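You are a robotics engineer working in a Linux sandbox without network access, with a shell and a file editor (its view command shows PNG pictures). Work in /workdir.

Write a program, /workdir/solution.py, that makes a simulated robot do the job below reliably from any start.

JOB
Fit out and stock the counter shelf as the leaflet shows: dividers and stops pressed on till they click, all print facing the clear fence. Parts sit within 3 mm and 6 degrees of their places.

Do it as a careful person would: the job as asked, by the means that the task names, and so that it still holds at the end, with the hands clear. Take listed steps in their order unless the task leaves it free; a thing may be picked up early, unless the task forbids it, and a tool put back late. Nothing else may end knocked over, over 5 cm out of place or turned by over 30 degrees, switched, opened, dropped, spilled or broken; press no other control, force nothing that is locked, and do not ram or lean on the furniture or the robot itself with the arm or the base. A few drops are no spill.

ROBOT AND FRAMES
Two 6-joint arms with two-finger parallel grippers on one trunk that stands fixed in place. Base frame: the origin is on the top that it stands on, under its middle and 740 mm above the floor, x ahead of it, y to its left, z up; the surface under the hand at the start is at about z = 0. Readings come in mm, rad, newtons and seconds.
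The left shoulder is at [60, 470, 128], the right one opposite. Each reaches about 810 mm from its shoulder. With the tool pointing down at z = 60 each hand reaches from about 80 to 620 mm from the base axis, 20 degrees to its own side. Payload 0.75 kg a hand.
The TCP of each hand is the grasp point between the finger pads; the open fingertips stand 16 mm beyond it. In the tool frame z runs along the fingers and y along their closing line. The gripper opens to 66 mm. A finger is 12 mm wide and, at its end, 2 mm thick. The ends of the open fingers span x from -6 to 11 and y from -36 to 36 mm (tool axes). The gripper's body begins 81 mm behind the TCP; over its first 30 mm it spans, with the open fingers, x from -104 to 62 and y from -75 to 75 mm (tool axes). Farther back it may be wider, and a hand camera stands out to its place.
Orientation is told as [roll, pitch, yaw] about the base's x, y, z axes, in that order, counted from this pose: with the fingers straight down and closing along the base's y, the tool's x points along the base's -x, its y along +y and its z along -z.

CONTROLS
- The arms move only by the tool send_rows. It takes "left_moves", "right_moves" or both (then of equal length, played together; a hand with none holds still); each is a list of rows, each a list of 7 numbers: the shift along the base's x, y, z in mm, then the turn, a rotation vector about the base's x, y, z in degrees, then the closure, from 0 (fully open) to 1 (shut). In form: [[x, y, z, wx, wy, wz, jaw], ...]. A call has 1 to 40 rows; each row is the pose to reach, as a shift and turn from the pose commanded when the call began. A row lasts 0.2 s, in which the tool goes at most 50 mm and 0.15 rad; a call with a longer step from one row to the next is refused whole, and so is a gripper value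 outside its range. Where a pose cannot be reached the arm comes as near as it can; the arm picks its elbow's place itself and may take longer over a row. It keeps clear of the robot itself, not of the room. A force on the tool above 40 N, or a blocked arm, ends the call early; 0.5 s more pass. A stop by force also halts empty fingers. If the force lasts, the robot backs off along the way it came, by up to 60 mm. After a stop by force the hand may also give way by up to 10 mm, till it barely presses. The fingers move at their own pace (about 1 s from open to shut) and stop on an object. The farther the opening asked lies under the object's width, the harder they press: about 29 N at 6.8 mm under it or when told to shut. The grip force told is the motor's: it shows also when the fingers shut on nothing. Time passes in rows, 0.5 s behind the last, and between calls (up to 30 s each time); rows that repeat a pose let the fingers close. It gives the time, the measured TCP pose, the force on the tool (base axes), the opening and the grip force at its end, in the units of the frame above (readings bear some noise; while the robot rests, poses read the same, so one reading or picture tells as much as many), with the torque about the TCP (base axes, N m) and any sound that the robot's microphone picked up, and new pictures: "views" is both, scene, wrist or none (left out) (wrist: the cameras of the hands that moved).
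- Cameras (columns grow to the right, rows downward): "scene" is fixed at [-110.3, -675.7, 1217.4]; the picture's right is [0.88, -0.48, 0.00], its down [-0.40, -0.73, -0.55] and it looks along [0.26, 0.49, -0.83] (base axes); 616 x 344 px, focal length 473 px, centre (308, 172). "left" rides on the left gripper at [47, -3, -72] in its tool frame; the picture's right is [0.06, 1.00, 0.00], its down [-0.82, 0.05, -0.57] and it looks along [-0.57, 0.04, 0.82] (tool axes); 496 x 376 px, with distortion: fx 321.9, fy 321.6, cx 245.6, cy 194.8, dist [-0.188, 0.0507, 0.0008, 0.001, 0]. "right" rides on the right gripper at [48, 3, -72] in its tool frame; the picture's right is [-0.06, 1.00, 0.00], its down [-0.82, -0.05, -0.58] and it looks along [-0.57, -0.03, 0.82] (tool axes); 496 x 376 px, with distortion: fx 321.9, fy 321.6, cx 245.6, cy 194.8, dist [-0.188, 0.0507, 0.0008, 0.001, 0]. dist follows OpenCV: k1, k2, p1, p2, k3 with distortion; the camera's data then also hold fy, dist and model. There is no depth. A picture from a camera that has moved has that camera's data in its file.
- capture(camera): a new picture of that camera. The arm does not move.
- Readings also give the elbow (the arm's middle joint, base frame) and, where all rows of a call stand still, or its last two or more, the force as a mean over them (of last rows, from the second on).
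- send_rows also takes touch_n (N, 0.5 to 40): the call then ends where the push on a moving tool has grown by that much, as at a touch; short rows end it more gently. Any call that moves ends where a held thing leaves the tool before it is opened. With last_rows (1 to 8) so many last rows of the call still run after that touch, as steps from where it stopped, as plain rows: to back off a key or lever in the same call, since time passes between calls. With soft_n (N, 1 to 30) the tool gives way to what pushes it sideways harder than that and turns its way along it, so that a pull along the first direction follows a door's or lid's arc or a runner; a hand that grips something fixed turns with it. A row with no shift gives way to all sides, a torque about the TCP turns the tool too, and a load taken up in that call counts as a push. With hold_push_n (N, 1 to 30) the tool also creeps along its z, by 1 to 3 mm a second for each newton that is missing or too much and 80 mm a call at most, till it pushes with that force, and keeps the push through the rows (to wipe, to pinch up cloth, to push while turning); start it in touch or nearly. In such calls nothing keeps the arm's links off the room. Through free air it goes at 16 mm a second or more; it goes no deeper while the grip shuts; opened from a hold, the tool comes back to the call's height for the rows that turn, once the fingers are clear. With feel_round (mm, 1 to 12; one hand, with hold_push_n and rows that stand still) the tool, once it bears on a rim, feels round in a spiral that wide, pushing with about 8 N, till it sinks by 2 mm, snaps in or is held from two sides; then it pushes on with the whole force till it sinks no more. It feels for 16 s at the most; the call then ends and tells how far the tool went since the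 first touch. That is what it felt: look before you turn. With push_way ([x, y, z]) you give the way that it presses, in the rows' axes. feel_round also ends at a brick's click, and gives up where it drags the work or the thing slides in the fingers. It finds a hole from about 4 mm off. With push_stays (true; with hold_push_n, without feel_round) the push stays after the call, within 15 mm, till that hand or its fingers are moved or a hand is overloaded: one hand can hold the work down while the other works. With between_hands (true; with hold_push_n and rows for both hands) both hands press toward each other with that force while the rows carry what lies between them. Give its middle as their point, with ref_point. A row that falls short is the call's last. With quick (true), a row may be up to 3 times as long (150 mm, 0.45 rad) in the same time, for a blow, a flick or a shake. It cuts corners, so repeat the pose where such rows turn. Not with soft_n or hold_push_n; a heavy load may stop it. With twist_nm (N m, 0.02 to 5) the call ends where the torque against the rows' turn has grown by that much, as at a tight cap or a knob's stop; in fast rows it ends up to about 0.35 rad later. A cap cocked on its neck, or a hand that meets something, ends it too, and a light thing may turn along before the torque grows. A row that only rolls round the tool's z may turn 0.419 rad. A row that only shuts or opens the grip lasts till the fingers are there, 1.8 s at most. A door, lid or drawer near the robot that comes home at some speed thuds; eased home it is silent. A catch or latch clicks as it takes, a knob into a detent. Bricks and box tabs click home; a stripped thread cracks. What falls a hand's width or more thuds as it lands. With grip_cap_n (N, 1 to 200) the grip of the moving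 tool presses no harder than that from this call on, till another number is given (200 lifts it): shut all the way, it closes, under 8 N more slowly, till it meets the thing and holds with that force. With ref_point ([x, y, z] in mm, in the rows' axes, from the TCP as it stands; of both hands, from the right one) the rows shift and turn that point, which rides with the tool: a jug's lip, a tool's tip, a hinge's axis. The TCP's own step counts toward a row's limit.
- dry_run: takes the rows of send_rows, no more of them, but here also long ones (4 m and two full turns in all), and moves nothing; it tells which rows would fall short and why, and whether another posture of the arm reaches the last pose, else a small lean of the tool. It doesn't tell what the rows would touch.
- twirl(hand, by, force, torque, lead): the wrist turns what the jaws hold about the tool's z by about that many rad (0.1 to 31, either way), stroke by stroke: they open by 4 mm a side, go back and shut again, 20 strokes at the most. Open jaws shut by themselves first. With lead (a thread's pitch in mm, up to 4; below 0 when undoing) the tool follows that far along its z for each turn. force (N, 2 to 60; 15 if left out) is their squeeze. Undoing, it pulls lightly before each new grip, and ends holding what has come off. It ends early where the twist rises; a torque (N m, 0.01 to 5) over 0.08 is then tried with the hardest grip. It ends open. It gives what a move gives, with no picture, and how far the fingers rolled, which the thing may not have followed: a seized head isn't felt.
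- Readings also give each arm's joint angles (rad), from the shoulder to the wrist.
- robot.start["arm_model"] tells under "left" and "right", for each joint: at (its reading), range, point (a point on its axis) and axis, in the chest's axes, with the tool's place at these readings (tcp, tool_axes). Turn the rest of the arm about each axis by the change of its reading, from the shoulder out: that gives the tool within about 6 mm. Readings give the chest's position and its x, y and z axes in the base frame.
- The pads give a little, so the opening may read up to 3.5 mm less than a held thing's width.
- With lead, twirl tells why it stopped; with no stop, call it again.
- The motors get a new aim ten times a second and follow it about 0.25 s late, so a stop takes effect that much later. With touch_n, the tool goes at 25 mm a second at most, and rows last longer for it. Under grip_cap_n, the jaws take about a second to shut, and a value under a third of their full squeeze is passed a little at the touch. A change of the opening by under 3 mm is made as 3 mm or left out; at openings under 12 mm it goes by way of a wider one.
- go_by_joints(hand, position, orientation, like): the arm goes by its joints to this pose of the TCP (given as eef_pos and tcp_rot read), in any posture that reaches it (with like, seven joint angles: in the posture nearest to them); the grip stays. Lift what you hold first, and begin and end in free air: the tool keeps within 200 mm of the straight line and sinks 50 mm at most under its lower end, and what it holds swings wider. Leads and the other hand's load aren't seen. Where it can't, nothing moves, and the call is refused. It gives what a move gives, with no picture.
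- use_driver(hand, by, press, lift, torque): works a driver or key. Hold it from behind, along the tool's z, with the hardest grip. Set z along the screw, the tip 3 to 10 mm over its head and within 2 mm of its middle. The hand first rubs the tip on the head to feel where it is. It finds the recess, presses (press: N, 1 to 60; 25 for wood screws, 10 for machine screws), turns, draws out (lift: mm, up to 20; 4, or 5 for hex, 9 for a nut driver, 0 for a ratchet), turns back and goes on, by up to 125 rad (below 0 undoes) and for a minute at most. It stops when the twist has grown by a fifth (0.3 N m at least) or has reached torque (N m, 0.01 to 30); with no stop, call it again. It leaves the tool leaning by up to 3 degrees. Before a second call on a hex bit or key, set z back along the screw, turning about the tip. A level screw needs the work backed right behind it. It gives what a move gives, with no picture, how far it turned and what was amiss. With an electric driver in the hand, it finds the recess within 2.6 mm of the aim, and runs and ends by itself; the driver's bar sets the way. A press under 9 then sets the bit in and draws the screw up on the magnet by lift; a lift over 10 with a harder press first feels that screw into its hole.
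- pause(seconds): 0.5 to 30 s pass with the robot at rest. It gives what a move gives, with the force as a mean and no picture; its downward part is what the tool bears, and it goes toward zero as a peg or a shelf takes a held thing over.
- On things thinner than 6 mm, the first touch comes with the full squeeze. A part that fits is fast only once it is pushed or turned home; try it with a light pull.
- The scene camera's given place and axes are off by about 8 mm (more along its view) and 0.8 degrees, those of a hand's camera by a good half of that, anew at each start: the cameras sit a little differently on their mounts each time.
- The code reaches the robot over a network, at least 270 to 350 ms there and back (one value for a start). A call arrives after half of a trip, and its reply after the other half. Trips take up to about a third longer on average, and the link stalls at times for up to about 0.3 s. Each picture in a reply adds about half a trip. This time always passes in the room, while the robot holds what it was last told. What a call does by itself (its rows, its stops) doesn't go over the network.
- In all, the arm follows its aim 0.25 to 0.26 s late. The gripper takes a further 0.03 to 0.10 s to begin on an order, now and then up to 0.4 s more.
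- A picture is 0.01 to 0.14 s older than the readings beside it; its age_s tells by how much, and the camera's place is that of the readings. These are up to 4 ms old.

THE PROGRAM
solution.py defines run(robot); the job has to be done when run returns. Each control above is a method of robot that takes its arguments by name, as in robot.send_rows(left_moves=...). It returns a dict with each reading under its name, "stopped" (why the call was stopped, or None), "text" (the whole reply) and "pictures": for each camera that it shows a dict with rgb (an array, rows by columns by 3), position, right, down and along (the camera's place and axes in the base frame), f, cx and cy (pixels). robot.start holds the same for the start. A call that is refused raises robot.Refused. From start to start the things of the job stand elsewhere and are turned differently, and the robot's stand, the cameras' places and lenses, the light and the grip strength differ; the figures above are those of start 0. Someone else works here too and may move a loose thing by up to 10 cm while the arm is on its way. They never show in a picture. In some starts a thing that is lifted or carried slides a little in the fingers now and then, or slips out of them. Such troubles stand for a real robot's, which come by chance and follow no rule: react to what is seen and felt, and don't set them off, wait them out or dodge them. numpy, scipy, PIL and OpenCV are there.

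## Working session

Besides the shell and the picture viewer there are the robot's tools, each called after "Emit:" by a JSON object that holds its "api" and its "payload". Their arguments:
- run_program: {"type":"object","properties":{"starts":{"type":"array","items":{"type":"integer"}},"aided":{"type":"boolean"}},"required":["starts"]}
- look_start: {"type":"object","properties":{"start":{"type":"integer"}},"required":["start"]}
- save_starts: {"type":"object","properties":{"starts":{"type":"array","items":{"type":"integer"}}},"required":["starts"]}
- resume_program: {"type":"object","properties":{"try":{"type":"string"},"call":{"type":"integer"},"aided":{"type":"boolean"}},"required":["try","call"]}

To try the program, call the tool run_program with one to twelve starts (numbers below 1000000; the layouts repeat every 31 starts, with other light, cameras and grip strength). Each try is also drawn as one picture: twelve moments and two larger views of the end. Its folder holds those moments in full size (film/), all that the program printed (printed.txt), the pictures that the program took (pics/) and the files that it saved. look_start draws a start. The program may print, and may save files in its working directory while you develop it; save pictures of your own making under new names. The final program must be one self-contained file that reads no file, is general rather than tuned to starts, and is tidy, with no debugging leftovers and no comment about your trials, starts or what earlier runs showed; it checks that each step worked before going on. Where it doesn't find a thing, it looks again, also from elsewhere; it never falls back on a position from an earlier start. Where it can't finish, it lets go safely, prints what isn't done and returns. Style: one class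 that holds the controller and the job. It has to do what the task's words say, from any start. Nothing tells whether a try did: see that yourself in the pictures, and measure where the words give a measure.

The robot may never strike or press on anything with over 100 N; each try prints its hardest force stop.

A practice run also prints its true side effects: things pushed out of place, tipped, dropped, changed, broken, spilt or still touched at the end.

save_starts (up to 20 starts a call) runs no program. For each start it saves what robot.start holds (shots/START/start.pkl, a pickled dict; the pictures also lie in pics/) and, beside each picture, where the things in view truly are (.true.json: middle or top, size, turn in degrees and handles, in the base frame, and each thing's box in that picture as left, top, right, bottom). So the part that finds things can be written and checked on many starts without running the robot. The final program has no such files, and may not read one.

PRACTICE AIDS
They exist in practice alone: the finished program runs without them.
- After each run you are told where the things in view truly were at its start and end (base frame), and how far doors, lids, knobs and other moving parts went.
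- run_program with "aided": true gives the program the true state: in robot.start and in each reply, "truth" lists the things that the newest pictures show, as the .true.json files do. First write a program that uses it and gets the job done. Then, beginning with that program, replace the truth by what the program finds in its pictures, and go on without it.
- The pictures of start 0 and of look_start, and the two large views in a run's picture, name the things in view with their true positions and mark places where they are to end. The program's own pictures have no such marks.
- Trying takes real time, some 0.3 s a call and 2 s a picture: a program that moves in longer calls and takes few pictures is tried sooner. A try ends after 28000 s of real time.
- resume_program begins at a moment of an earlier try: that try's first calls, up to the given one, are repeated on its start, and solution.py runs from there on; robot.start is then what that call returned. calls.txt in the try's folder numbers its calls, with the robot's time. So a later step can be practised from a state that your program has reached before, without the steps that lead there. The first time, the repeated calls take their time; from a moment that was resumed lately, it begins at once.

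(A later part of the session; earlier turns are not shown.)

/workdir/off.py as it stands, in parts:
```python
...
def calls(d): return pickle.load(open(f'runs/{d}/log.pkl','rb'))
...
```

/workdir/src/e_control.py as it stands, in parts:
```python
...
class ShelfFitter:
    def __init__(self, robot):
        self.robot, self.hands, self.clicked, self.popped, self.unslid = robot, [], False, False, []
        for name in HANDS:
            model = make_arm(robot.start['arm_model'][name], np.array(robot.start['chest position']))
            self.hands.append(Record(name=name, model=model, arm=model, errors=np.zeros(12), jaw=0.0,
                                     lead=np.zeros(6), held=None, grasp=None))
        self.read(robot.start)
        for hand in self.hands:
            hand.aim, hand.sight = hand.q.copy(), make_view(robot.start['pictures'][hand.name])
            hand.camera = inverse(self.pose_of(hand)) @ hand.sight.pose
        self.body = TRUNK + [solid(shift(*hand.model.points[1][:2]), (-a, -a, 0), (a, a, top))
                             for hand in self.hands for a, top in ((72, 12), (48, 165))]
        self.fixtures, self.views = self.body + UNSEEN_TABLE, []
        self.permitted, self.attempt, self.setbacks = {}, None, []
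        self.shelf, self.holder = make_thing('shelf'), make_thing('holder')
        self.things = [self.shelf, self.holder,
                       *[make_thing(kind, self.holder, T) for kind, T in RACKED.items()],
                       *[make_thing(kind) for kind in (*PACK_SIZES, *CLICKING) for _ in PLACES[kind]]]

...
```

```bash
cd /workdir; sed -n 260,520p src/f_job.py; cat dev/main.py dev/log.py dev/opt.py dig.sh
```

```text
        require(meeting is not None, f'the hands cannot meet at the {thing.kind}')
        self.approach(giver, meeting @ giver.grasp.pose, 0)
        self.look_at_load(giver, [self.capture(giver)])
        self.look_at_panel(giver)
        self.set_opening(taker, grasp.opening)
        spread = PANEL_EDGE_ON if thing.kind in PANELS else IN_OTHER_HAND
        for move, back in ((self.travel, 1.5 * RISE), (self.glide, .8 * RISE)):
            require(move(taker, self.pose_of(thing) @ grasp.pose @ shift(z=-back)), f'no path to the held {thing.kind}')
            require(self.refit([self.capture(taker)], thing, spread, 14), f'the held {thing.kind} is not seen')
        self.carry(taker, thing, self.close_on(taker, thing, grasp))
        self.let_go(giver, -RISE * self.pose_of(giver)[:3, 2])
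        self.park(giver)

    def set_down(self, hand, spot):
        thing = hand.held
        self.approach(hand, spot @ inverse(thing.pose), RISE)
        self.look_at_load(hand, [self.capture(hand)])
        for height in (6, -2):
            self.glide(hand, shift(z=height) @ spot @ inverse(thing.pose), 8)
        self.put(thing, shift(*(self.pose_of(thing) - spot)[:2, 3]) @ spot, None)
        self.let_go(hand, UP * RISE)

    # ------------------------------------------------------------ fitting

    def over(self, hand, seat, height):
        """The tool's pose that holds its load this high over the seat."""
        return self.shelf.pose @ shift(z=height) @ seat @ inverse(hand.held.pose)

    def height_over(self, thing, seat):
        return (inverse(self.shelf.pose @ seat) @ self.pose_of(thing))[2, 3]

    def call_witness(self, hand, target):
        """Takes the other hand to where it sees the load from the side, and the shelf if it can."""
        thing, T, shelf = hand.held, self.pose_of(hand.held), self.shape_of(self.shelf)
        round_load, round_shelf = self.solids(thing), self.solids(self.shelf)

        def worth(view):
            aside = .1 + abs(T[:3, 1] @ unit(view.pose[:3, 3] - target))
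            return (aside ** 2 * view_worth(view, SHAPES[thing.kind], T, round_load)
                    * (.2 + view_worth(view, shelf, self.shelf.pose, round_shelf)) ** .5)

        return self.look_at(target, worth)

    def look_at_panel(self, hand):
        """Measures a held panel face on, by the other hand: it sags and slides, and its own hand sees only its edge."""
        thing = hand.held
        if thing.kind in PANELS and (witness := self.call_witness(hand, apply(self.pose_of(thing), SHAPES[thing.kind].middle))):
            self.register(witness, self.shelf)
            self.refit([witness], thing, PANEL_IN_HAND, 40)
            hand.grasp = held_grasp(hand.grasp, thing.pose)

    def measure(self, hand, witness):
        """Corrects the poses of the shelf and of the hand's load by its own view and, if there is one, the witness's."""
        own, items = self.capture(hand), (hand.held, self.shelf)
        if len(visible_samples(own, self.shape_of(self.shelf), self.shelf.pose, self.solids(self.shelf))) > 80:
            self.expect(own, self.shelf)
        elif witness and self.register(witness, hand.held):
            self.expect(witness, self.shelf)
        if not (witness and self.register(witness, self.shelf)):
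            return self.look_at_load(hand, [own])
        witness.guess = witness.pose
        self.look_at_load(hand, [own, witness])
        bodies = [Record(shape=self.shape_of(item), pose=self.pose_of(item), guess=self.pose_of(item), spread=spread,
                         blockers=self.solids(item)) for item, spread in zip(items, (IN_HAND, NEAR_GUESS))]
        fit_together(own, witness, bodies, self.pose_of(hand) @ shift(*TIP), FREE)
        for item, body in zip(items, bodies):
            self.put(item, body.pose, item.base)

    def press(self, hand, seat, force, sway=0.0):
        """Pushes the load straight down on its seat with this force; the wrist can sway it round a circle meanwhile."""
        q = solve_joints(hand.arm, self.over(hand, seat, self.height_over(hand.held, seat)), hand.q)
        q = hand.q if q is None else q
        J = jacobian_at(hand.arm, q, hand.held.pose[:3, 3])
        aim = q + hand.lead - J[2] * force / 1000 / STIFFNESS
        circle = [sway * np.array([np.cos(t), np.sin(t)]) for t in np.linspace(0, 2 * np.pi, 11) if sway]
        swayed = [aim + np.r_[0, 0, 0, np.linalg.lstsq(J[:2, 3:5], point, rcond=.1)[0], 0] for point in circle]
        self.send(hand, [aim, *swayed, aim, aim])

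    def enter(self, hand, seat, end):
        """Lowers the load into its place, feeling round for it. False if it stays on the rim.

        A panel can go in by the corner at one end first; that is then slid to the end of the slot.
        """
        thing, entry = hand.held, HOLDS[hand.held.kind].entry
        first = tipped(thing.kind, seat, end, 4)
        self.glide(hand, self.over(hand, first, entry + 3), 6)
        self.settle(hand, self.over(hand, first, entry + 3), apply(thing.pose, (end * SHAPES[thing.kind].high[0], 0, 0)))
        self.glide(hand, self.over(hand, first, entry - 4), 3)
        for sway in (0, 2, 3.5):
            if self.height_over(thing, first) > entry - 3.5:
                self.press(hand, first, 7, sway)
        entered = self.clicked or self.height_over(thing, first) < entry - 3.5
        if entered and end:
            self.glide(hand, self.over(hand, tipped(thing.kind, seat, end, -3), entry - 6), 3)
            self.glide(hand, self.over(hand, seat @ shift(2 * end), entry - 9), 3)
        return entered

    def push_home(self, hand, seat, witness):
        """Presses harder and harder till the load clicks; one that has no catch is lowered till it stands."""
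        if hand.held.kind in CLICKING:
            for force in (10, 16, 21, 26, 31, 36, 42, 48):
                if not self.clicked and hand.force[2] < 30:
                    self.press(hand, seat, force, 1.0 * (force > 30))
            return self.clicked
        self.glide(hand, self.over(hand, seat, -2), 4)
        if hand.held.kind in PANELS:
            self.measure(hand, witness and self.capture(witness.hand))
        return self.in_place(hand.held, seat)

    def in_place(self, thing, seat):
        T, (a, b, _) = inverse(self.shelf.pose @ seat) @ self.pose_of(thing), SHAPES[thing.kind].high
        return (norm(T[:2, 3]) < (2.4 if thing.kind in PACK_SIZES else 4.5) and norm(turn_vector(T)) < .085
                and apply(T, rectangle(0, 0, a, b, 0))[:, 2].max() < (2.5 if thing.kind in CLICKING else 6))

    def sits_right(self, thing, seat, views):
        """Measures a part that has been let go on the shelf, and tells whether it's in its place."""
        self.put(thing, self.pose_of(thing), None)
        views = [view for view in views if view and self.register(view, self.shelf)]
        if views and not self.refit(views, thing, ON_SHELF):
            self.lose(thing)
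            return False
        self.put(thing, self.pose_of(thing), self.shelf)
        thing.lost = False
        return self.in_place(thing, seat)

    def insert(self, hand, seat):
        thing, hold = hand.held, HOLDS[hand.held.kind]
        self.approach(hand, self.over(hand, seat, 0), hold.hover)
        self.measure(hand, None)
        self.look_at_panel(hand)
        if thing.kind in PACK_SIZES:
            self.glide(hand, self.over(hand, seat, hold.hover - 8))
            self.settle(hand, self.over(hand, seat, hold.hover - 8), thing.pose[:3, 3], FAIR)
        require(self.glide(hand, self.over(hand, seat, hold.entry + 9), 8), f'the place of the {thing.kind} is blocked')
        witness, self.clicked = self.call_witness(hand, apply(self.shelf.pose @ seat, 15 * UP)), False
        for end in (0, 1, -1, 0, 1, -1):
            self.measure(hand, witness)
            if self.enter(hand, seat, end * (thing.kind in PANELS)) and self.push_home(hand, seat, witness):
                break
            self.relax(hand)
            self.glide(hand, self.over(hand, seat, hold.entry + 7), 6)
            witness = witness and self.capture(witness.hand)
        else:
            require(False, f'the {thing.kind} does not go home')
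        left_at = inverse(self.shelf.pose) @ self.pose_of(thing)
        thing.base, thing.pose = self.shelf, shift(*(left_at - seat)[:2, 3]) @ seat if thing.kind in PACK_SIZES else seat
        self.let_go(hand, UP * RISE)
        thing.home = self.clicked or self.sits_right(thing, seat, [self.capture(each) for each in self.hands
                                                                   if each is hand or witness])
        require(thing.home, f'the {thing.kind} does not sit right')

    def review(self):
        """Looks over the parts that no catch holds, or over all if a catch was heard to let go."""
        popped, self.popped = self.popped, False
        for thing in self.things:
            if thing.home and (popped or thing.kind not in CLICKING):
                seat = min((place @ way for place in PLACES[thing.kind] for way in EITHER_WAY),
                           key=lambda T: norm(T - thing.pose))
                T, views = thing.pose, []
                for _ in range(2):
                    views.append(self.view_of(thing, views))
                    thing.base, thing.pose = self.shelf, T
                    if self.sits_right(thing, seat, views):
                        break
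                else:
                    thing.home = False

    # ------------------------------------------------------------ the job

    def free_seats(self, kind):
        taken = [thing.pose[0, 3] for thing in self.things if thing.kind == kind and thing.home]
        return [seat for seat in PLACES[kind] if all(abs(seat[0, 3] - x) > 10 for x in taken)]

    def lacking(self):
        """The kinds of part that the first unfinished step of the leaflet still lacks."""
        return next(filter(None, ([kind for kind in step if self.free_seats(kind)] for step in STEPS)), [])

    def pick_cost(self, kind):
        return cheapest(hold for thing in self.next_of(kind) if thing.kind == kind for hold in self.beginnings(thing)).cost

    def advance(self, kind):
        """Brings one part to its place, or a step nearer to that."""
        way = self.plan(kind)
        hand, thing = way.first.hand, way.thing
        if thing is self.shelf:
            return self.slide_shelf(hand, way.first.grasp, way.spot)
        if hand.held is None:
            self.pick_up(hand, thing, way.first.grasp)
        if way.spot is not None:
            return self.set_down(hand, way.spot)
        if way.last.hand is not hand:
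            self.hand_over(hand, way.last)
        return way.last.seat is None or self.insert(way.last.hand, way.last.seat)

    def recover(self):
        """After a trouble: notes what has left the fingers, lifts the hands clear and looks for what is lost."""
        self.setbacks += [self.attempt] if self.attempt else []
        for hand in self.hands:
            if hand.held and not self.grips(hand):
                self.lose(hand.held)
                hand.held = None
            if lowest(self.pose_of(hand) @ hand_solids(hand)) < FLOOR:
                self.relax(hand)
                self.glide(hand, shift(z=RISE) @ self.pose_of(hand))
        if any(thing.lost for thing in self.things if thing.kind in PANELS) and not self.inspect(self.holder):
            self.lose(self.holder)
        for thing in self.things:
            if thing.lost and (thing.kind not in PLACES or thing.kind in self.lacking()):
                self.search_again(thing)

    def fit_next(self):
        self.attempt, kinds = None, self.lacking()
        self.advance(min(kinds, key=self.pick_cost) if kinds[1:] else kinds[0])
        if self.popped or (kinds[0] in PRINTED and not any(self.free_seats(kind) for kind in kinds)):
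            self.review()

    def put_down_loads(self):
        """Sets down what the hands still hold: a panel in its holder, anything else on the table."""
        for hand in self.hands:
            if hand.held and hand.held.kind in PANELS:
                self.set_down(hand, self.holder.pose @ RACKED[hand.held.kind])
            elif hand.held:
                self.set_down(hand, self.way_aside(hand.held).spot)

    def succeeds(self, action):
        try:
            action()
        except (RuntimeError, self.robot.Refused) as trouble:
            print(f'Trouble: {trouble}.')
            return False
        return True

    def work(self):
        patience, fitted = PATIENCE * self.succeeds(self.survey), 0
        while patience > 0 and self.lacking():
            patience -= 1
            if not self.succeeds(self.fit_next):
                self.succeeds(self.recover)
            if (count := sum(thing.home for thing in self.things)) > fitted:
                patience, fitted = PATIENCE, count
        self.succeeds(self.put_down_loads)
        for hand in self.hands:
            self.succeeds(lambda hand=hand: self.park(hand))
        undone = [f'{count} x {kind}' for kind in PLACES if (count := len(self.free_seats(kind)))]
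        print(f'Not done: {", ".join(undone)}.' if undone else 'The shelf is fitted out and stocked.')


def run(robot):
    ShelfFitter(robot).work()
import traceback, os, functools
def fmt(a):
    if isinstance(a,Record):
        if hasattr(a,'arm'): return a.name
        if hasattr(a,'kind'): return a.kind
        if hasattr(a,'rgb'): return f'view{getattr(a,"n","")}'
        if hasattr(a,'tips'): return f'g(x{a.tips[0]:.0f} c{a.cost:.1f})'
        if hasattr(a,'first'): return f'way({a.cost:.1f} '+' > '.join(h.hand.name+fmt(h.grasp) for h in (a.first,a.last) if h)+(' meet' if a.last and a.last.hand is not a.first.hand else '')+(' spot'+fmt(a.spot) if a.spot is not None else '')+')'
        return '?'
    if isinstance(a,np.ndarray): return str(a[:3,3].round().astype(int)) if a.shape==(4,4) else ''
    if callable(a) or isinstance(a,(list,tuple)): return ''
    return str(a)
def instrument(j,rec,stop_at=None):
    depth=[0]; t0=time.time()
    def truth_of(th):
        T=true_things(rec.calls[-1][2]); S=[t for t in T if t['name']=='counter shelf']; P=[t for t in T if KIND.get(t['name'])==th.kind]
        if not S or not P: return ''
        c=apply(j.pose_of(th),SHAPES[th.kind].middle); t=min(P,key=lambda t:norm(c-t['centre']))
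        return f'true {apply(inverse(true_pose(S[0])),t["centre"])} yaw {(t["yaw"]-S[0]["yaw"]+180)%360-180:.0f} tilt {t.get("tilt")}'
    def wrap(name,before=True):
        f=getattr(j,name)
        def g(*a,**k):
            if before: say('  '*depth[0]+f'{name}('+' '.join(map(fmt,a))+f') #{len(rec.calls)-1+rec.base} t{j.reply["t"]:.0f} r{time.time()-t0:.0f}')
            depth[0]+=1
            try: r=f(*a,**k)
            except RuntimeError as e:
                if not hasattr(e,'told'): e.told=1; say('  '*depth[0]+'TROUBLE',e)
                raise
            finally: depth[0]-=1
            x=''
            if name=='register': x=f' {last[0].score:.2f}/{last[0].count}'
            if name=='sits_right': x=f' {(inverse(j.shelf.pose)@j.pose_of(a[0])-a[1])[:3,3]} '+truth_of(a[0])
            if not before or (r is not None): say('  '*depth[0]+f'{name}('+('' if before else ' '.join(map(fmt,a)))+') -> '+fmt(r)+x)
            return r
        setattr(j,name,g)
    for n in ('survey','pick_up','hand_over','set_down','slide_shelf','insert','recover','search_again','read_print','review','put_down_loads'): wrap(n)
    for n in ('plan','enter','push_home','sits_right','register'): wrap(n,False)
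    cap=j.capture
    def capture(hand):
        v=cap(hand); v.n=rec.npic; v.truth=true_things(rec.calls[-1][2]); return v
    j.capture=capture
    last=[None]; bf=best_fit
    allf=[]
    def best_fit_(*a,**k): last[0]=bf(*a,**k); allf.append(last[0]); return last[0]
    globals()['best_fit']=best_fit_
    rf=j.refit
    def refit(views,thing,spread,tries=8):
        view=views[0]; T=j.pose_of(thing); shape=j.shape_of(thing); bl=j.solids(thing); del allf[:]; r=rf(views,thing,spread,tries); f=max(allf,key=lambda f:f.score); alt=' alt'+str([round(float(x.score),2) for x in allf]) if allf[1:] else ''; d=difference(f.pose@shift(*shape.middle),T@shift(*shape.middle))
        if VERBOSE or not r: say('  '*depth[0]+f'refit {thing.kind} v{view.n}{view.hand.name[0]} {f.score:.2f}/{f.count}',d[:3],np.degrees(d[3:]),alt+('' if r else 'FAILED'))
        im=view.__dict__.setdefault('im',view.rgb[...,::-1].copy())
        for p in project(view,apply(f.pose,shape.points[visible_samples(view,shape,f.pose,bl)]))[0]: cv2.circle(im,tuple(np.round(p).astype(int).tolist()),0,(0,255,255) if r else (0,0,255),-1)
        cv2.imwrite(f'v{view.n}.jpg',im,[1,92]); return r
    j.refit=refit
    snd=j.send
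    def send(hand,aims,**o):
        r=snd(hand,aims,**o); x=j.reply
        if not r or x.get('heard'): say('  '*depth[0]+'send',hand.name,r,x['stopped'],x.get('heard'),hand.force,'OOR' if 'out of reach' in x['text'] else '',f'#{len(rec.calls)-1+rec.base}')
        return r
    j.send=send
    ms=j.measure
    def measure(hand,w):
        dump(j,f'm{rec.npic+1}.pkl',rec) if KEEP else 0
        ms(hand,w); th=hand.held; rel=inverse(j.shelf.pose)@j.pose_of(th); s=''
        s=truth_of(th)
        if w is not None:
            im=w.rgb[...,::-1].copy()
            for it in (th,j.shelf):
                sh=j.shape_of(it); Tt=j.pose_of(it)
                for p in project(w,apply(Tt,sh.points[visible_samples(w,sh,Tt,j.solids(it))]))[0]: cv2.circle(im,tuple(np.round(p).astype(int).tolist()),0,(0,255,255),-1)
            cv2.imwrite(f'v{w.n}.jpg',im,[1,92])
        say('  '*depth[0]+'measure',fmt(w),apply(rel,SHAPES[th.kind].middle),np.degrees(turn_vector(rel)),s)
    j.measure=measure
    lp=j.look_at_panel
    def look_at_panel(hand):
        lp(hand); th=hand.held
        if th.kind in PANELS: rel=inverse(j.shelf.pose)@j.pose_of(th); say('  '*depth[0]+'panel',apply(rel,SHAPES[th.kind].middle),f'tilt {np.degrees(np.arccos(rel[2,2])):.1f}',truth_of(th))
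    j.look_at_panel=look_at_panel
    for n in ('glide','press','settle'):
        def mk(n):
            f=getattr(j,n)
            def g(hand,*a,**k):
                n0=len(rec.calls); r=f(hand,*a,**k)
                if hand.held and VERBOSE:
                    rel=inverse(j.shelf.pose)@j.pose_of(hand.held); seat=min(PLACES[hand.held.kind],key=lambda s:abs(s[0,3]-rel[0,3])); d=rel[:3,3]-seat[:3,3]
                    if norm(d)<32: say('  '*depth[0]+n,a[1:] if n=='press' else len(rec.calls)-n0,d,f'yaw {(heading(rel)-heading(seat)+90)%180-90:.2f} F',hand.force)
                return r
            setattr(j,n,g)
        mk(n)
    hn=hunt
    def hunt_(kind,shape,views,spot,known,solids):
        t1=time.time(); name=f'hunt{views[0].n}.pkl'
        pickle.dump((kind,shape,[Record(**{**vars(v),'slopes':None,'tints':None,'im':None,'hand':Record(table=v.hand.table)}) for v in views],spot,known,solids),open(name,'wb'))
        fits=hn(kind,shape,views,spot,known,solids)
        say('  '*depth[0]+'hunt',name,kind,spot,f'{time.time()-t1:.0f}s',[(apply(f.pose,SHAPES[kind].middle).round().tolist(),int(np.degrees(np.arccos(min(1,f.pose[2,2])))),round(f.score,2),f.count) for f in fits[:3]],'TRUE',[(t['centre'],t['tilt']) for t in views[-1].truth if KIND.get(t['name'])==kind and norm((t['centre']-spot)[:2])<220])
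        return fits
    globals()['hunt']=hunt_
    adv=j.advance
    def advance(kind):
        n=len(rec.calls)-1+rec.base; say(f'== {kind} #{n}'); dump(j,f'state{n}.pkl',rec); return adv(kind)
    j.advance=advance
VERBOSE=True; KEEP=True
def dump(j,name,rec):
    if not os.path.exists('views.pkl'):
        for v in j.views: v.slopes=v.tints=None
        pickle.dump([{**vars(v),'hand':v.hand.name} for v in j.views],open('views.pkl','wb'))
    pickle.dump(({k:v for k,v in vars(j).items() if k not in('robot','reply','views') and not callable(v)},rec.npic),open(name,'wb'))
def restore(d,n,robot):
    j=ShelfFitter.__new__(ShelfFitter); st,npic=pickle.load(open(f'{d}/state{n}.pkl','rb')); vars(j).update({'permitted':{},'attempt':None,'setbacks':[],'unslid':[],'popped':False,**st}); j.robot=robot
    for t in j.things: vars(t).setdefault('trail',[]); vars(t).setdefault('searches',0)
    j.views=[Record(**{**v,'hand':j.hands[v['hand']=='right']}) for v in pickle.load(open(f'{d}/views.pkl','rb'))]
    if robot is not None: robot.base=n; robot.npic=npic; j.read(robot.start)
    return j
def run(robot):
    rec=Rec(robot); rec.base=0
    try:
        if RESUME: j=restore('/workdir/runs/'+RESUME[0],RESUME[1],rec); j.survey=lambda:None
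        else: j=ShelfFitter(rec)
        instrument(j,rec)
        if ONLY: STEPS[:]=[s for s in STEPS if s[0] in ONLY]
        j.work()
        say('END',{k:len(j.free_seats(k)) for k in PLACES if j.free_seats(k)},len(rec.calls),rec.npic,j.reply['t'])
    except Exception: say(traceback.format_exc()); print("CRASH")
    finally: rec.save()
import pickle, time
np.set_printoptions(precision=1,suppress=True,linewidth=200)
class Rec:
    """records all calls and replies"""
    def __init__(s,robot):
        s.r=robot; s.start=robot.start; s.Refused=robot.Refused; s.calls=[('start',{},robot.start)]; s.truth={}; s.npic=0
    def __getattr__(s,name):
        f=getattr(s.r,name)
        def g(**kw):
            r=f(**kw); s.calls.append((name,kw,r)); s.npic+=len(r.get('pictures') or {}); return r
        return g
    def save(s): pickle.dump(s.calls,open('log.pkl','wb'))
def true_things(r):
    t=r.get('truth') or []
    return t if isinstance(t,list) else t['things']
LOGF=[None]
def say(*a):
    if LOGF[0] is None: LOGF[0]=open('say.txt','w')
    print(*a,file=LOGF[0],flush=True)
def save_state(j,name='state.pkl'):
    for v in j.views: v.slopes=v.tints=None
    pickle.dump({k:v for k,v in vars(j).items() if k not in('robot','reply')},open(name,'wb'))
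def load_state(path,robot):
    j=ShelfFitter.__new__(ShelfFitter); vars(j).update(pickle.load(open(path,'rb'))); j.robot=robot; j.read(robot.start); return j
KIND={'counter shelf':'shelf','front fence':'fence','header board':'header','dish bar pack':'green','freshener pack':'blue','rose soap pack':'red','lane divider':'divider','back stop':'stop','panel holder':'holder'}
def true_pose(t):
    k=KIND.get(t['name']); c=t['centre']
    if k=='stop': return shift(*c)@about('z',t['yaw'])@about('x',t['tilt'])@shift(z=-21)
    return shift(c[0],c[1],t['foot_top_z'][0])@about('z',t['yaw']+(90 if k=='divider' else 0))
def layout(C):
    out=[]
    for n,k,r in C:
        for t in true_things(r):
            if not any(o['name']==t['name'] and norm(np.array(o['centre'])-t['centre'])<5 for o in out): out.append(t)
    return out
def shot(view,name): cv2.imwrite(name+'.png',view.rgb[...,::-1])
RESUME=('041_start16',440); ONLY=('fence',)
#!/bin/bash
# dig.sh RUN : digest
for d in /workdir/runs/$1*; do echo "## $(basename $d): $(grep -E '^plan' $d/say.txt | sed -E 's/plan\(([a-z]{2})[a-z]*\) -> way\(([0-9]+)\.[0-9] (.).*(meet|spot).*/\1:\3\2\4/; s/plan\(([a-z]{2})[a-z]*\) -> way\(([0-9]+)\.[0-9] (.).*/\1:\3\2/; s/meet/H/; s/spot/S/' | tr '\n' ' ')"
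grep -E "TROUBLE|FAILED|END|Error|-> False|send .* False|hunt|DROP|pop" $d/say.txt | grep -v "search_again" | sed 's/^ *//; s/  */ /g; s/; the commanded pose is now the measured one//; s/np.float64//g; s/\.0,/,/g; s/\.0]/]/g' | cut -c1-${3:-150} | uniq | head -${2:-25}; done
```

Emit:
{"api": "resume_program", "payload": {"try": "041_start16", "call": 440, "aided": true}}

```text
start 16: the program ran to its end; ended at 996 s after 57 calls; force stops 0; side effects: none; picture: runs/043_start16/film.png
truly, at the start (base frame, mm): counter shelf middle [262.0, 4.0, 19.0], turned -136.0 degrees; front fence middle [456.0, -190.0, 25.0], turned -90.0 degrees; header board middle [504.0, -190.0, 76.0], turned -90.0 degrees; dish bar pack middle [394.0, -331.0, 34.0], turned -78.0 degrees; freshener pack middle [302.0, -240.0, 45.0], turned 14.0 degrees; rose soap pack middle [271.0, -337.0, 38.0], turned 104.0 degrees; lane divider middle [253.0, 194.0, 28.0], turned -95.0 degrees; lane divider middle [208.0, 256.0, 28.0], turned -87.0 degrees; lane divider middle [308.0, 301.0, 28.0], turned -84.0 degrees; lane divider middle [214.0, 360.0, 28.0], turned -81.0 degrees; back stop middle [465.0, 120.0, 6.0], turned 39.0 degrees; back stop middle [495.0, 38.0, 6.0], turned -122.0 degrees; back stop middle [399.0, 221.0, 6.0], turned -120.0 degrees; panel holder middle [480.0, -190.0, 13.0], turned -90.0 degrees; figure three tile middle [395.0, 493.0, 35.0], turned -90.0 degrees; figure four tile middle [325.0, 517.0, 35.0], turned -90.0 degrees
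truly, at the end (base frame, mm): counter shelf middle [262.0, 4.0, 19.0], turned -136.0 degrees; front fence middle [218.0, 50.0, 35.0], turned -136.0 degrees; header board middle [504.0, -189.0, 76.0], turned -90.0 degrees; dish bar pack middle [394.0, -331.0, 34.0], turned -78.0 degrees; freshener pack middle [302.0, -240.0, 45.0], turned 14.0 degrees; rose soap pack middle [271.0, -337.0, 38.0], turned 104.0 degrees; lane divider middle [166.0, -88.0, 46.0], turned 44.0 degrees; lane divider middle [358.0, 96.0, 46.0], turned -136.0 degrees; lane divider middle [280.0, 21.0, 46.0], turned -137.0 degrees; back stop middle [198.0, -58.0, 39.0], turned -136.0 degrees; back stop middle [319.0, 58.0, 39.0], turned -136.0 degrees; figure four tile middle [325.0, 517.0, 35.0], turned -90.0 degrees; figure five tile middle [325.0, 565.0, 35.0], turned -90.0 degrees; figure one tile middle [395.0, 541.0, 35.0], turned -90.0 degrees; figure three tile middle [395.0, 493.0, 35.0], turned -90.0 degrees; rupee tile middle [325.0, 613.0, 35.0], turned -90.0 degrees
Not done: 1 x green, 1 x blue, 1 x red, 1 x header.
```

```bash
cd /workdir; cat runs/043_start16/say.txt | cut -c1-220
```

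```text
survey() #440 t874 r0
== fence #440
plan(fence) -> way(15.0 rightg(x95 c5.5) > leftg(x-55 c1.5) meet)
pick_up(right fence g(x95 c5.5)) #440 t874 r4
  refit holder v98r 0.73/153 [1.1 2.  1.1] [-1.   0.2 -0.2] 
  refit holder v99r 0.71/151 [ 0.1 -0.  -0.5] [-0.3  0.1 -0. ] 
hand_over(right ?) #450 t899 r11
  refit fence v100r 0.60/27 [ 0.7 -0.8 -0.2] [-0.2  0.  -0.4] 
  register(view101 shelf) -> True 0.70/770
  refit fence v101l 0.72/184 [-1.1 -0.4 -3.8] [-3.2  1.7  0.3] 
  panel [-25.8 -79.9 123.1] tilt 6.6 true [-24.8 -80.3 122. ] yaw 47 tilt 7
  refit fence v102l 0.88/108 [-2.8 -0.3 -1. ] [-0.4  0.6 -0.1] 
  refit fence v103l 0.63/110 [4.3 0.  0.1] [ 0.  -1.5  0.3] 
insert(left [  0 -64  18]) #467 t940 r28
  refit shelf v104l 0.78/329 [-1.6 -1.  -1.4] [ 0.1  0.  -0.2] 
  refit fence v104l 0.61/45 [-0.2  0.1  0.4] [-0.2  0.3 -0.2] 
  measure None [  1.5 -64.8 103.8] [-0.3 -1.4 -0.3] true [  4. -65. 101.] yaw -1 tilt 1
  register(view105 shelf) -> True 0.64/1175
  refit fence v105r 0.58/209 [-2.3 -2.6 -1.7] [ 3.7  1.8 -0.4] 
  panel [  4.1 -65.2 100.1] tilt 4.5 true [  3.3 -65.7  99. ] yaw -1 tilt 1
  glide 1 [-0.4 -0.2 19.5] yaw -0.17 F [ 1.4 -2.9  0.7]
  refit shelf v107l 0.69/201 [-0.1  0.3  0.6] [-0.2 -0.3  0.2] 
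  register(view106 shelf) -> True 0.65/1699
  refit fence v107l 0.50/233 [ 1.2  0.8 -0.3] [-1.  -0.5  0.6] 
  measure view106 [ -2.1 -63.5  53.8] [ 0.4 -0.5  0.3] true [ -1.7 -65.1  53. ] yaw 0 tilt 4
    glide 1 [-3.2  2.1 14.6] yaw 0.46 F [-0.7  1.6 -0.4]
    settle 8 [ 1.1  0.8 12.9] yaw -0.17 F [-0.5 -0.1 -0.4]
    glide 1 [1.3 0.6 9.1] yaw -0.13 F [-0.3 -0.6  2. ]
    press (7, 0) [-1.5  0.   5.3] yaw 0.11 F [ 2.  -2.6  1.6]
  enter(left [  0 -64  18] 0) -> True
    glide 1 [-1.1  0.2  0.3] yaw 0.03 F [ 1.1 -0.4  7.1]
    refit shelf v109l 0.73/190 [ 0.5 -0.4 -0.6] [0.5 0.5 0.1] 
    register(view108 shelf) -> True 0.65/1610
    refit fence v109l 0.62/154 [-1.   0.1 -1.4] [-1.2 -0.7 -0.2] 
    measure view108 [ -0.5 -65.   33.7] [3.5 0.1 0. ] true [ -1.  -64.4  35. ] yaw 0 tilt 4
  push_home(left [  0 -64  18] view106) -> True
    register(view110 shelf) -> True 0.71/299
    register(view111 shelf) -> True 0.66/1608
    refit fence v110l 0.67/178 [ 0.5 -0.9 -1.3] [-0.3 -0.3  0.1] 
  sits_right(fence [  0 -64  18] ) -> True [ 0.3  1.1 -1.3] true [ -0.3 -63.7  35. ] yaw 0 tilt 0
put_down_loads() #495 t984 r55
END {'green': 1, 'blue': 1, 'red': 1, 'header': 1} 58 111 995.7
```

```bash
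cd /workdir; grep -n "^==" runs/041_start17/say.txt | tr '\n' ' '; echo; sed -n '/== fence/,/== green\|== blue\|== red/p' runs/041_start17/say.txt | cut -c1-200 | head -60
```

```text
13:== stop #102 41:== stop #148 70:== stop #193 98:== divider #245 105:== divider #262 128:== divider #295 135:== divider #312 159:== divider #341 184:== divider #372 209:== fence #409 278:== green #523 305:== red #592 320:== blue #639 329:== blue #666 354:== red #703 364:== red #714 404:== header #767 
== fence #409
plan(fence) -> way(14.8 rightg(x85 c5.3) > leftg(x-55 c1.5) meet)
pick_up(right fence g(x85 c5.3)) #409 t824 r598
  refit holder v98r 0.70/179 [-1.9  0.   3.2] [ 0.2 -1.6 -0. ] 
  refit holder v99r 0.78/127 [ 1.9  0.  -1.5] [-0.   1.3  0.1] 
hand_over(right ?) #420 t853 r611
  refit fence v100r 0.71/29 [ 0.4 -0.2 -0.2] [ 0.   0.  -0.2] 
  refit fence v101l 0.76/102 [-2.   5.8 -4.8] [ 0.6 -0.8  0. ] 
  refit fence v102l 0.80/96 [ 0.1  5.5 -7.2] [0.4 1.  0. ] 
insert(left [  0 -64  18]) #434 t878 r627
  refit shelf v103l 0.76/359 [-0.2  0.2  0.1] [-0.2  0.2 -0.1] 
  refit fence v103l 0.65/64 [-0.3  0.1  1.5] [-1.1  0.1 -0.1] 
  measure None [  0.5 -67.9  72.7] [ 0.  -1.1 -0.6] true [  8.3 -67.4  83. ] yaw -1 tilt 2
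  glide 1 [ 0.1  1.3 22.2] yaw 0.18 F [ 0.1  0.4 -0.3]
  refit shelf v105l 0.76/308 [ 0.1  0.1 -0. ] [-0.  -0.1 -0.1] 
  register(view104 shelf) -> True 0.68/1643
  refit fence v105l 0.56/195 [-0.5 -1.  11.3] [-0.3  1.4 -0. ] 
  measure view104 [  1.7 -63.5  66.9] [-0.7 -0.9  0. ] true [  8.7 -63.2  66. ] yaw 0 tilt 1
    glide 1 [-0.4  0.6 12.2] yaw -0.11 F [-0.7  2.5  0. ]
    settle 7 [ 0.1 -0.4 12.2] yaw 0.03 F [-1.3  2.7  0.4]
    glide 1 [0.1 0.6 8.3] yaw 0.07 F [0.  1.1 2.9]
    press (7, 0) [-1.1 -0.   4. ] yaw -0.05 F [-0.2  0.6  1.8]
  enter(left [  0 -64  18] 0) -> True
    glide 1 [-1.3  0.1  2.8] yaw -0.07 F [ 0.1  0.6 13.1]
    refit shelf v107l 0.78/248 [-0.1  0.3 -0.1] [-0.1 -0.1  0.1] 
    register(view106 shelf) -> True 0.70/1560
    refit fence v107l 0.59/118 [-0.1 -0.   1. ] [-2.2  1.7  0.1] 
    measure view106 [ -0.9 -63.8  39.1] [-0.  -2.4 -0. ] true [  5.7 -64.4  40. ] yaw 0 tilt 2
  push_home(left [  0 -64  18] view104) -> False
  glide 1 [-2.6 -1.3 16.4] yaw 0.06 F [-2.1  3.8  0. ]
  refit shelf v109l 0.80/246 [ 0.  -0.2  0.2] [-0. -0.  0.] 
  register(view108 shelf) -> True 0.70/1621
  refit fence v109l 0.58/189 [-1.9 -2.1  1.7] [-0.1 -0.1 -0.2] 
  measure view108 [  0.5 -65.5  52.9] [-0.4  0.4 -0.1] true [  4.2 -65.7  52. ] yaw 0 tilt 1
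    glide 1 [-4.  -0.1 17.1] yaw -0.40 F [-0.7  2.9 -0.4]
    settle 3 [-3.9 -0.5 17.2] yaw 0.02 F [-2.2  3.9 -1.4]
    glide 1 [-2.7  2.4 12.5] yaw 0.26 F [0.2 0.8 1.8]
    press (7, 0) [-4.2 -0.1  8.9] yaw 0.30 F [-1.   0.3  3.4]
    glide 1 [-0.8  0.3  5.8] yaw 0.11 F [-0.6  4.4  1.5]
    glide 1 [2. 0. 3.] yaw -0.15 F [ 1.9 -4.5  2.8]
  enter(left [  0 -64  18] 1) -> True
    glide 1 [2.5 0.1 3.9] yaw -0.28 F [-0.5 -0.4 12.1]
    refit shelf v111l 0.79/242 [-0.2 -0.2 -0.1] [ 0.1 -0.1 -0. ] 
    register(view110 shelf) -> True 0.71/1560
    refit fence v111l 0.60/114 [-0.8 -1.3  0.3] [-1.2  1.1  0.2] 
    measure view110 [  3.8 -63.9  39.4] [ 0.6 -2.4  0.1] true [  5.7 -64.4  40. ] yaw 0 tilt 2
  push_home(left [  0 -64  18] view108) -> False
  glide 1 [ 0.9 -2.3 11.9] yaw -0.23 F [-1.1  3.7 -0.5]
  refit shelf v113l 0.77/239 [-0.2  0.3  0.3] [0.  0.1 0. ] 
  register(view112 shelf) -> True 0.72/1596
  refit fence v113l 0.71/165 [-0.5 -0.1 -0.2] [-0.1 -0.4 -0.3] 
  measure view112 [  1.3 -66.4  46.3] [-0.1  0.2 -0.5] true [  3.4 -66.3  47. ] yaw -1 tilt 0
    glide 1 [ 5.2  0.5 14.4] yaw 0.11 F [ 0.6 -2.8 -1.6]
    settle 5 [ 3.6 -0.1 16.9] yaw -0.09 F [ 1.1 -3.6 -0.7]
    glide 1 [ 3.5 -2.  12.1] yaw -0.16 F [-1.7  4.7  0.7]
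    press (7, 0) [ 2.8 -3.4 10. ] yaw -0.25 F [-0.3  1.4  2.8]
    glide 1 [ 1.2 -1.2 11.3] yaw -0.26 F [ 0.6 -5.   2.3]
    glide 1 [-2.8  0.3 -0.8] yaw -0.09 F [-0.6  1.8  2.3]
  enter(left [  0 -64  18] -1) -> True
    glide 1 [-2.8  0.5 -1.4] yaw 0.08 F [-1.1  4.3  2.6]
```

```bash
cd /workdir; grep -n -B12 -A6 "blocked" runs/041_start15/say.txt | cut -c1-200 | head -90
```

```text
300-    register(view127 shelf) -> True 0.73/1244
301-    register(view128 shelf) -> True 0.73/748
302-    refit blue v127l 0.79/230 [-0.4 -0.4 -0.1] [-0.4 -0.6  0.2] 
303-  sits_right(blue [ 10 -33  18] ) -> True [ 0.4  0.5 -0.1] true [ 10.4 -31.6  63. ] yaw 0 tilt 0
304-== red #613
305-  read_print(red) #613 t1169 r852
306-    refit red v129r 0.85/189 [-0.  -1.  -0.3] [-0.3 -0.1  0.3]  alt[0.85, 0.63]
307-plan(red) -> way(3.6 rightg(x0 c1.8) > rightg(x0 c1.8))
308-pick_up(right red g(x0 c1.8)) #684 t1182 r880
309-  refit red v130r 0.94/76 [0.6 1.7 0.9] [ 0.  -0.1 -0.4] 
310-  refit red v131r 0.93/76 [-0.2  0.1 -0.1] [ 0.2 -0.1  0.2] 
311-  send right False None None [0.1 0.4 2. ] OOR #692
312:  TROUBLE the way to the red is blocked
313-recover() #692 t1223 r886
314-== red #694
315-plan(red) -> way(8.6 rightg(x0 c1.8) > rightg(x0 c1.8))
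316-pick_up(right red g(x0 c1.8)) #769 t1226 r914
317-  refit red v132r 0.95/76 [0.1 0.3 0.2] [ 0.1  0.  -0.1] 
318-  refit red v133r 0.93/76 [-0.1  0.  -0.3] [ 0.1 -0.   0.1] 
319-  send right False None None [1.  0.2 1.6] OOR #774
320:  TROUBLE the way to the red is blocked
321-recover() #774 t1262 r918
322-== red #776
323-plan(red) -> way(10.2 rightg(x0 c0.4) spot[ 270 -120    0])
324-pick_up(right red g(x0 c0.4)) #822 t1265 r937
325-  refit red v134r 0.96/76 [ 0.1 -0.5 -0.1] [-0.1 -0.1 -0.1] 
326-  refit red v135r 0.97/76 [ 0.1 -0.   0. ] [-0.2 -0.   0.1] 
327-  send right False None None [-0.3  0.2  1.3] OOR #827
328:  TROUBLE the way to the red is blocked
329-recover() #827 t1290 r941
330-== red #829
331-plan(red) -> way(12.2 rightg(x-18 c2.4) spot[ 270 -120    0])
332-pick_up(right red g(x-18 c2.4)) #876 t1293 r959
333-  refit red v136r 0.97/49 [ 0.  -0.3 -0.1] [ 0.  -0.  -0.1] 
334-  refit red v137r 0.98/52 [ 0.  -0.1  0.8] [-0.  -0.   0.1] 
```

```bash
cd /workdir; cat off.py; cat > q1.py <<'E'
import pickle, numpy as np
from off import *
C=calls('041_start15')
for n in (690,691,692,693,773,774,826,827):
    name,kw,r=C[n]
    print(n,name,len(kw.get('right_moves',[])),np.round(kw.get('right_moves',[[0]])[-1],1)); 
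    if n in (692,774,827,691): print(r['text'][:900])
    print(np.round(r['right_joint angles'],3),r['right_eef_pos'])
for n in (620,650,680):
    print(C[n][0],C[n][2]['text'][:600])
E
python3 q1.py
```

```text
exec(open('data.py').read())
exec(open('dev/log.py').read()); RESUME=ONLY=None; exec(open('dev/main.py').read())
def calls(d): return pickle.load(open(f'runs/{d}/log.pkl','rb'))
def view_of(j,C,n,base=0):
    """the view with picture number n; j's readings are set to that moment"""
    k=base
    for name,kw,r in C[1:]:
        if name=='send_rows': j.read(r)
        if name=='capture':
            k+=1
            if k==n:
                j.robot=Replay(None); j.robot.next=r; v=ShelfFitter.capture(j,j.hands[kw['camera']=='right']); v.n=n; v.truth=true_things(r); return v
def crop(v,items,centre,r=45,s=6):
    im=cv2.resize(v.rgb[...,::-1],None,fx=s,fy=s,interpolation=cv2.INTER_CUBIC)
    for sh,T,bl in items:
        for p in project(v,apply(T,sh.points[visible_samples(v,sh,T,bl)]))[0]: cv2.circle(im,tuple(np.round((p+.5)*s-.5).astype(int).tolist()),1,(0,255,255),-1)
    c=project(v,np.array(centre,float))[0]; x,y=np.clip(c-r,0,(496-2*r,376-2*r)).astype(int)
    return im[y*s:(y+2*r)*s,x*s:(x+2*r)*s]
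class Dry:
    Refused=KeyError
    def dry_run(s,**k): return {'text':'ok'}
def at(d,n):
    j=restore('runs/'+d,n,None); j.robot=Dry(); return j
690 send_rows 2 [ 0.5  0.7 -1.7  0.3 -0.1 -0.4  0. ]
[ 1.2 -0.4  0.   2.5 -0.2  1.4 -0.8] [140.8, -352.2, 97.2]
691 capture 0 [0]
takenTraceback (most recent call last):
  File "/workdir/q1.py", line 8, in <module>
    print(np.round(r['right_joint angles'],3),r['right_eef_pos'])
                   ~^^^^^^^^^^^^^^^^^^^^^^
KeyError: 'right_joint angles'
```

```bash
cd /workdir; cat > q1.py <<'E'
import pickle, numpy as np
from off import *
np.set_printoptions(precision=3)
C=calls('041_start15')
for n in (692,774,827):
    name,kw,r=C[n]
    print(n,name,len(kw.get('right_moves',[])),np.round(kw.get('right_moves',[[0]])[-1],1)); 
    print(r['text'][:500])
    print(np.round(r['right_joint angles'],3),r['right_eef_pos'])
for n in range(614,684):
    if C[n][0]=='dry_run': print(n,C[n][2]['text'][:260].replace('\n',' '))  if n%6==0 else 0
print([ (n,C[n][0]) for n in range(876,900)])
E
python3 q1.py; sed -n 334,350p runs/041_start15/say.txt
```

```text
692 send_rows 5 [  1.2  -0.4 -29.3   0.9  -0.5  -0.5   0. ]
t: 1222.9
left_eef_pos: [325.2, 519.9, 343.3]
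left_tcp_rot: [0.015, 0.016, 0.072]
left_contact_force: [0.3, -0.4, -1.0]
left_moment: [-0.01, -0.03, -0.01]
left_opening: 65.8
left_grip_force: 0.1
left_joint angles: [-0.173, -0.218, 0.0, 1.415, -0.017, 1.958, -0.11]
left_elbow: [52.9, 469.1, 434.0]
right_eef_pos: [140.6, -352.1, 96.8]
right_tcp_rot: [0.071, 0.324, 2.087]
right_contact_force: [0.1, 0.4, 2.0]
right_moment: [-0.07, 0.0, -0.01]
right_opening: 66.0
right_grip_force: 0.0
right_joint ang
[ 1.239 -0.445  0.     2.498 -0.195  1.367 -0.77 ] [140.6, -352.1, 96.8]
774 send_rows 5 [ -0.1  -1.5 -29.    0.2  -0.2  -0.4   0. ]
t: 1261.8
left_eef_pos: [324.9, 520.0, 343.9]
left_tcp_rot: [0.016, 0.014, 0.073]
left_contact_force: [-0.7, -0.1, -0.5]
left_moment: [-0.02, 0.0, 0.01]
left_opening: 65.8
left_grip_force: 0.1
left_joint angles: [-0.175, -0.218, 0.0, 1.415, -0.017, 1.958, -0.108]
left_elbow: [52.9, 469.1, 434.0]
right_eef_pos: [141.8, -350.8, 97.1]
right_tcp_rot: [0.058, 0.311, 2.079]
right_contact_force: [1.0, 0.2, 1.6]
right_moment: [-0.04, 0.02, -0.01]
right_opening: 66.0
right_grip_force: 0.1
right_joint ang
[ 1.234 -0.456  0.     2.499 -0.195  1.356 -0.77 ] [141.8, -350.8, 97.1]
827 send_rows 5 [  1.4  -1.2 -28.5   0.2  -0.8  -0.9   0. ]
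t: 1290.3
left_eef_pos: [324.9, 520.1, 344.0]
left_tcp_rot: [0.016, 0.014, 0.075]
left_contact_force: [-0.1, 0.8, -1.1]
left_moment: [-0.03, 0.02, 0.0]
left_opening: 65.8
left_grip_force: 0.1
left_joint angles: [-0.175, -0.218, 0.0, 1.415, -0.019, 1.958, -0.108]
left_elbow: [52.9, 469.1, 434.0]
right_eef_pos: [142.1, -351.4, 98.2]
right_tcp_rot: [0.052, 0.131, 2.077]
right_contact_force: [-0.3, 0.2, 1.3]
right_moment: [-0.03, 0.01, -0.05]
right_opening: 66.0
right_grip_force: 0.0
right_joint ang
[ 1.077 -0.564  0.     2.536 -0.086  1.286 -0.967] [142.1, -351.4, 98.2]
618 right hand would fall short: row 12, 13, 14, 15, 16, 17 (row 12: joint 6 at its end (1 is at the shoulder); short by 3.0 mm and 2.705 rad; no clear posture reaches the last pose from here; it does with the tool turned by [-0.244, 0.454, -0.052] rad about the b
624 right hand would fall short: row 7 (row 7: the arm would meet the robot's body; short by 16.0 mm and 0.017 rad; no clear posture reaches the last pose from here; it does with the tool turned by [-0.244, 0.454, -0.122] rad about the base axes)
630 right hand would fall short: row 7 (row 7: the arm would meet the robot's body; short by 19.0 mm and 0.017 rad; no clear posture reaches the last pose from here)
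636 right hand would fall short: row 13, 14, 15, 16, 17, 18 (row 13: joint 6 at its end (1 is at the shoulder); short by 2.0 mm and 2.583 rad; no clear posture reaches the last pose from here)
642 right hand would fall short: row 12, 13, 14, 15, 16, 17 (row 12: joint 6 at its end (1 is at the shoulder); short by 3.0 mm and 2.653 rad; another posture of the arm reaches the last pose)
648 every row is in reach
654 right hand would fall short: row 7 (row 7: the arm would meet the robot's body; short by 22.0 mm and 0.017 rad; no clear posture reaches the last pose from here)
660 right hand would fall short: row 13, 14, 15, 16, 17, 18 (row 13: joint 6 at its end (1 is at the shoulder); short by 2.0 mm and 2.513 rad; no clear posture reaches the last pose from here)
666 right hand would fall short: row 13, 14, 15, 16 (row 13: joint 6 at its end (1 is at the shoulder); short by 2.0 mm and 2.74 rad; no clear posture reaches the last pose from here)
672 right hand would fall short: row 13, 14, 15, 16 (row 13: joint 6 at its end (1 is at the shoulder); short by 2.0 mm and 2.775 rad; no clear posture reaches the last pose from here)
678 right hand would fall short: row 5 (row 5: the arm would meet the robot's body; short by 16.0 mm and 0.017 rad; no clear posture reaches the last pose from here)
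[(876, 'dry_run'), (877, 'send_rows'), (878, 'capture'), (879, 'send_rows'), (880, 'capture'), (881, 'send_rows'), (882, 'send_rows'), (883, 'send_rows'), (884, 'send_rows'), (885, 'send_rows'), (886, 'capture'), (887, 'send_rows'), (888, 'send_rows'), (889, 'send_rows'), (890, 'send_rows'), (891, 'send_rows'), (892, 'send_rows'), (893, 'send_rows'), (894, 'capture'), (895, 'send_rows'), (896, 'send_rows'), (897, 'capture'), (898, 'send_rows'), (899, 'send_rows')]
  refit red v137r 0.98/52 [ 0.  -0.1  0.8] [-0.  -0.   0.1] 
set_down(right [ 270 -120    0]) #884 t1325 r965
  refit red v138r 0.97/35 [ 0.  -0.2  0.6] [-0.3 -0.6 -0.2] 
== red #891
plan(red) -> way(3.6 rightg(x0 c1.8) > rightg(x0 c1.8))
pick_up(right red g(x0 c1.8)) #891 t1337 r975
  refit red v139r 0.97/68 [0.2 1.6 2.2] [-0.1  0.4 -0.1] 
  refit red v140r 0.95/81 [ 0.2  0.2 -0.2] [ 0.  -0.3 -0.1] 
insert(right [ 89 -33  18]) #901 t1359 r984
  refit red v141r 0.89/78 [0.3 0.  0.6] [0.1 0.2 0.2] 
  measure None [ 87.1 -29.8 115.1] [-0.5  1.6  0.1] true [ 86.5 -30.6 114. ] yaw 0 tilt 2
  glide 1 [-0.2 -1.  20.6] yaw 0.05 F [ 5.3  7.6 -2.1]
  register(view142 red) -> True 0.76/124
  refit shelf v142l 0.76/788 [1.2 4.4 1.3] [ 0.3 -0.1 -0.6] 
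  register(view142 shelf) -> True 0.76/789
  refit red v143r 0.79/201 [ 0.1 -0.2 -0.1] [-0.4 -0.3  0.1] 
  measure view142 [ 87.3 -36.5  75.3] [-0.2 -0.8  0.3] true [ 87.3 -35.6  75. ] yaw 0 tilt 0
```

```bash
cd /workdir; cat > q1.py <<'E'
import pickle, numpy as np
from off import *
np.set_printoptions(precision=3)
C=calls('041_start15')
for n in (692,774,827):
    name,kw,r=C[n]
    print(r['text'][r['text'].find('chest axes'):][:900].split('truth')[0])
print(C[0][2]['arm_model']['right']['range'])
E
python3 q1.py
```

```text
chest axes: [[1.0, 0.0, 0.0], [0.0, 1.0, 0.0], [0.0, 0.0, 1.0]]
chest axes: [[1.0, 0.0, 0.0], [0.0, 1.0, 0.0], [0.0, 0.0, 1.0]]
chest axes: [[1.0, 0.0, 0.0], [0.0, 1.0, 0.0], [0.0, 0.0, 1.0]]
[[-3.05433, 3.05433], [-1.81514, 1.22173], [0.0, 0.0], [0.03491, 3.10669], [-3.05433, 3.05433], [-1.8326, 2.19911], [-3.05433, 3.05433]]
```

```bash
cd /workdir; cat > q1.py <<'E'
import pickle, numpy as np
from off import *
np.set_printoptions(precision=3)
C=calls('041_start15')
for n in (692,774,827):
    name,kw,r=C[n]
    print([l[:400] for l in r['text'].split('\n') if 'reach' in l])
for n in (684,685,686,687): print(n,C[n][0],C[n][2]['text'][:200] if C[n][0]=='dry_run' else '')
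E
python3 q1.py
```

```text
["right hand out of reach, approached as far as the arm can: row 1 (row 1: the arm would meet the robot's body; short by 8.0 mm and 0.0 rad)"]
["right hand out of reach, approached as far as the arm can: row 1 (row 1: the arm would meet the robot's body; short by 7.0 mm and 0.0 rad)"]
["right hand out of reach, approached as far as the arm can: row 1 (row 1: the arm would meet the robot's body; short by 7.0 mm and 0.017 rad)"]
684 dry_run right hand would fall short: row 5 (row 5: the arm would meet the robot's body; short by 19.0 mm and 0.017 rad; no clear posture reaches the last pose from here)
685 send_rows 
686 capture 
687 send_rows 
```

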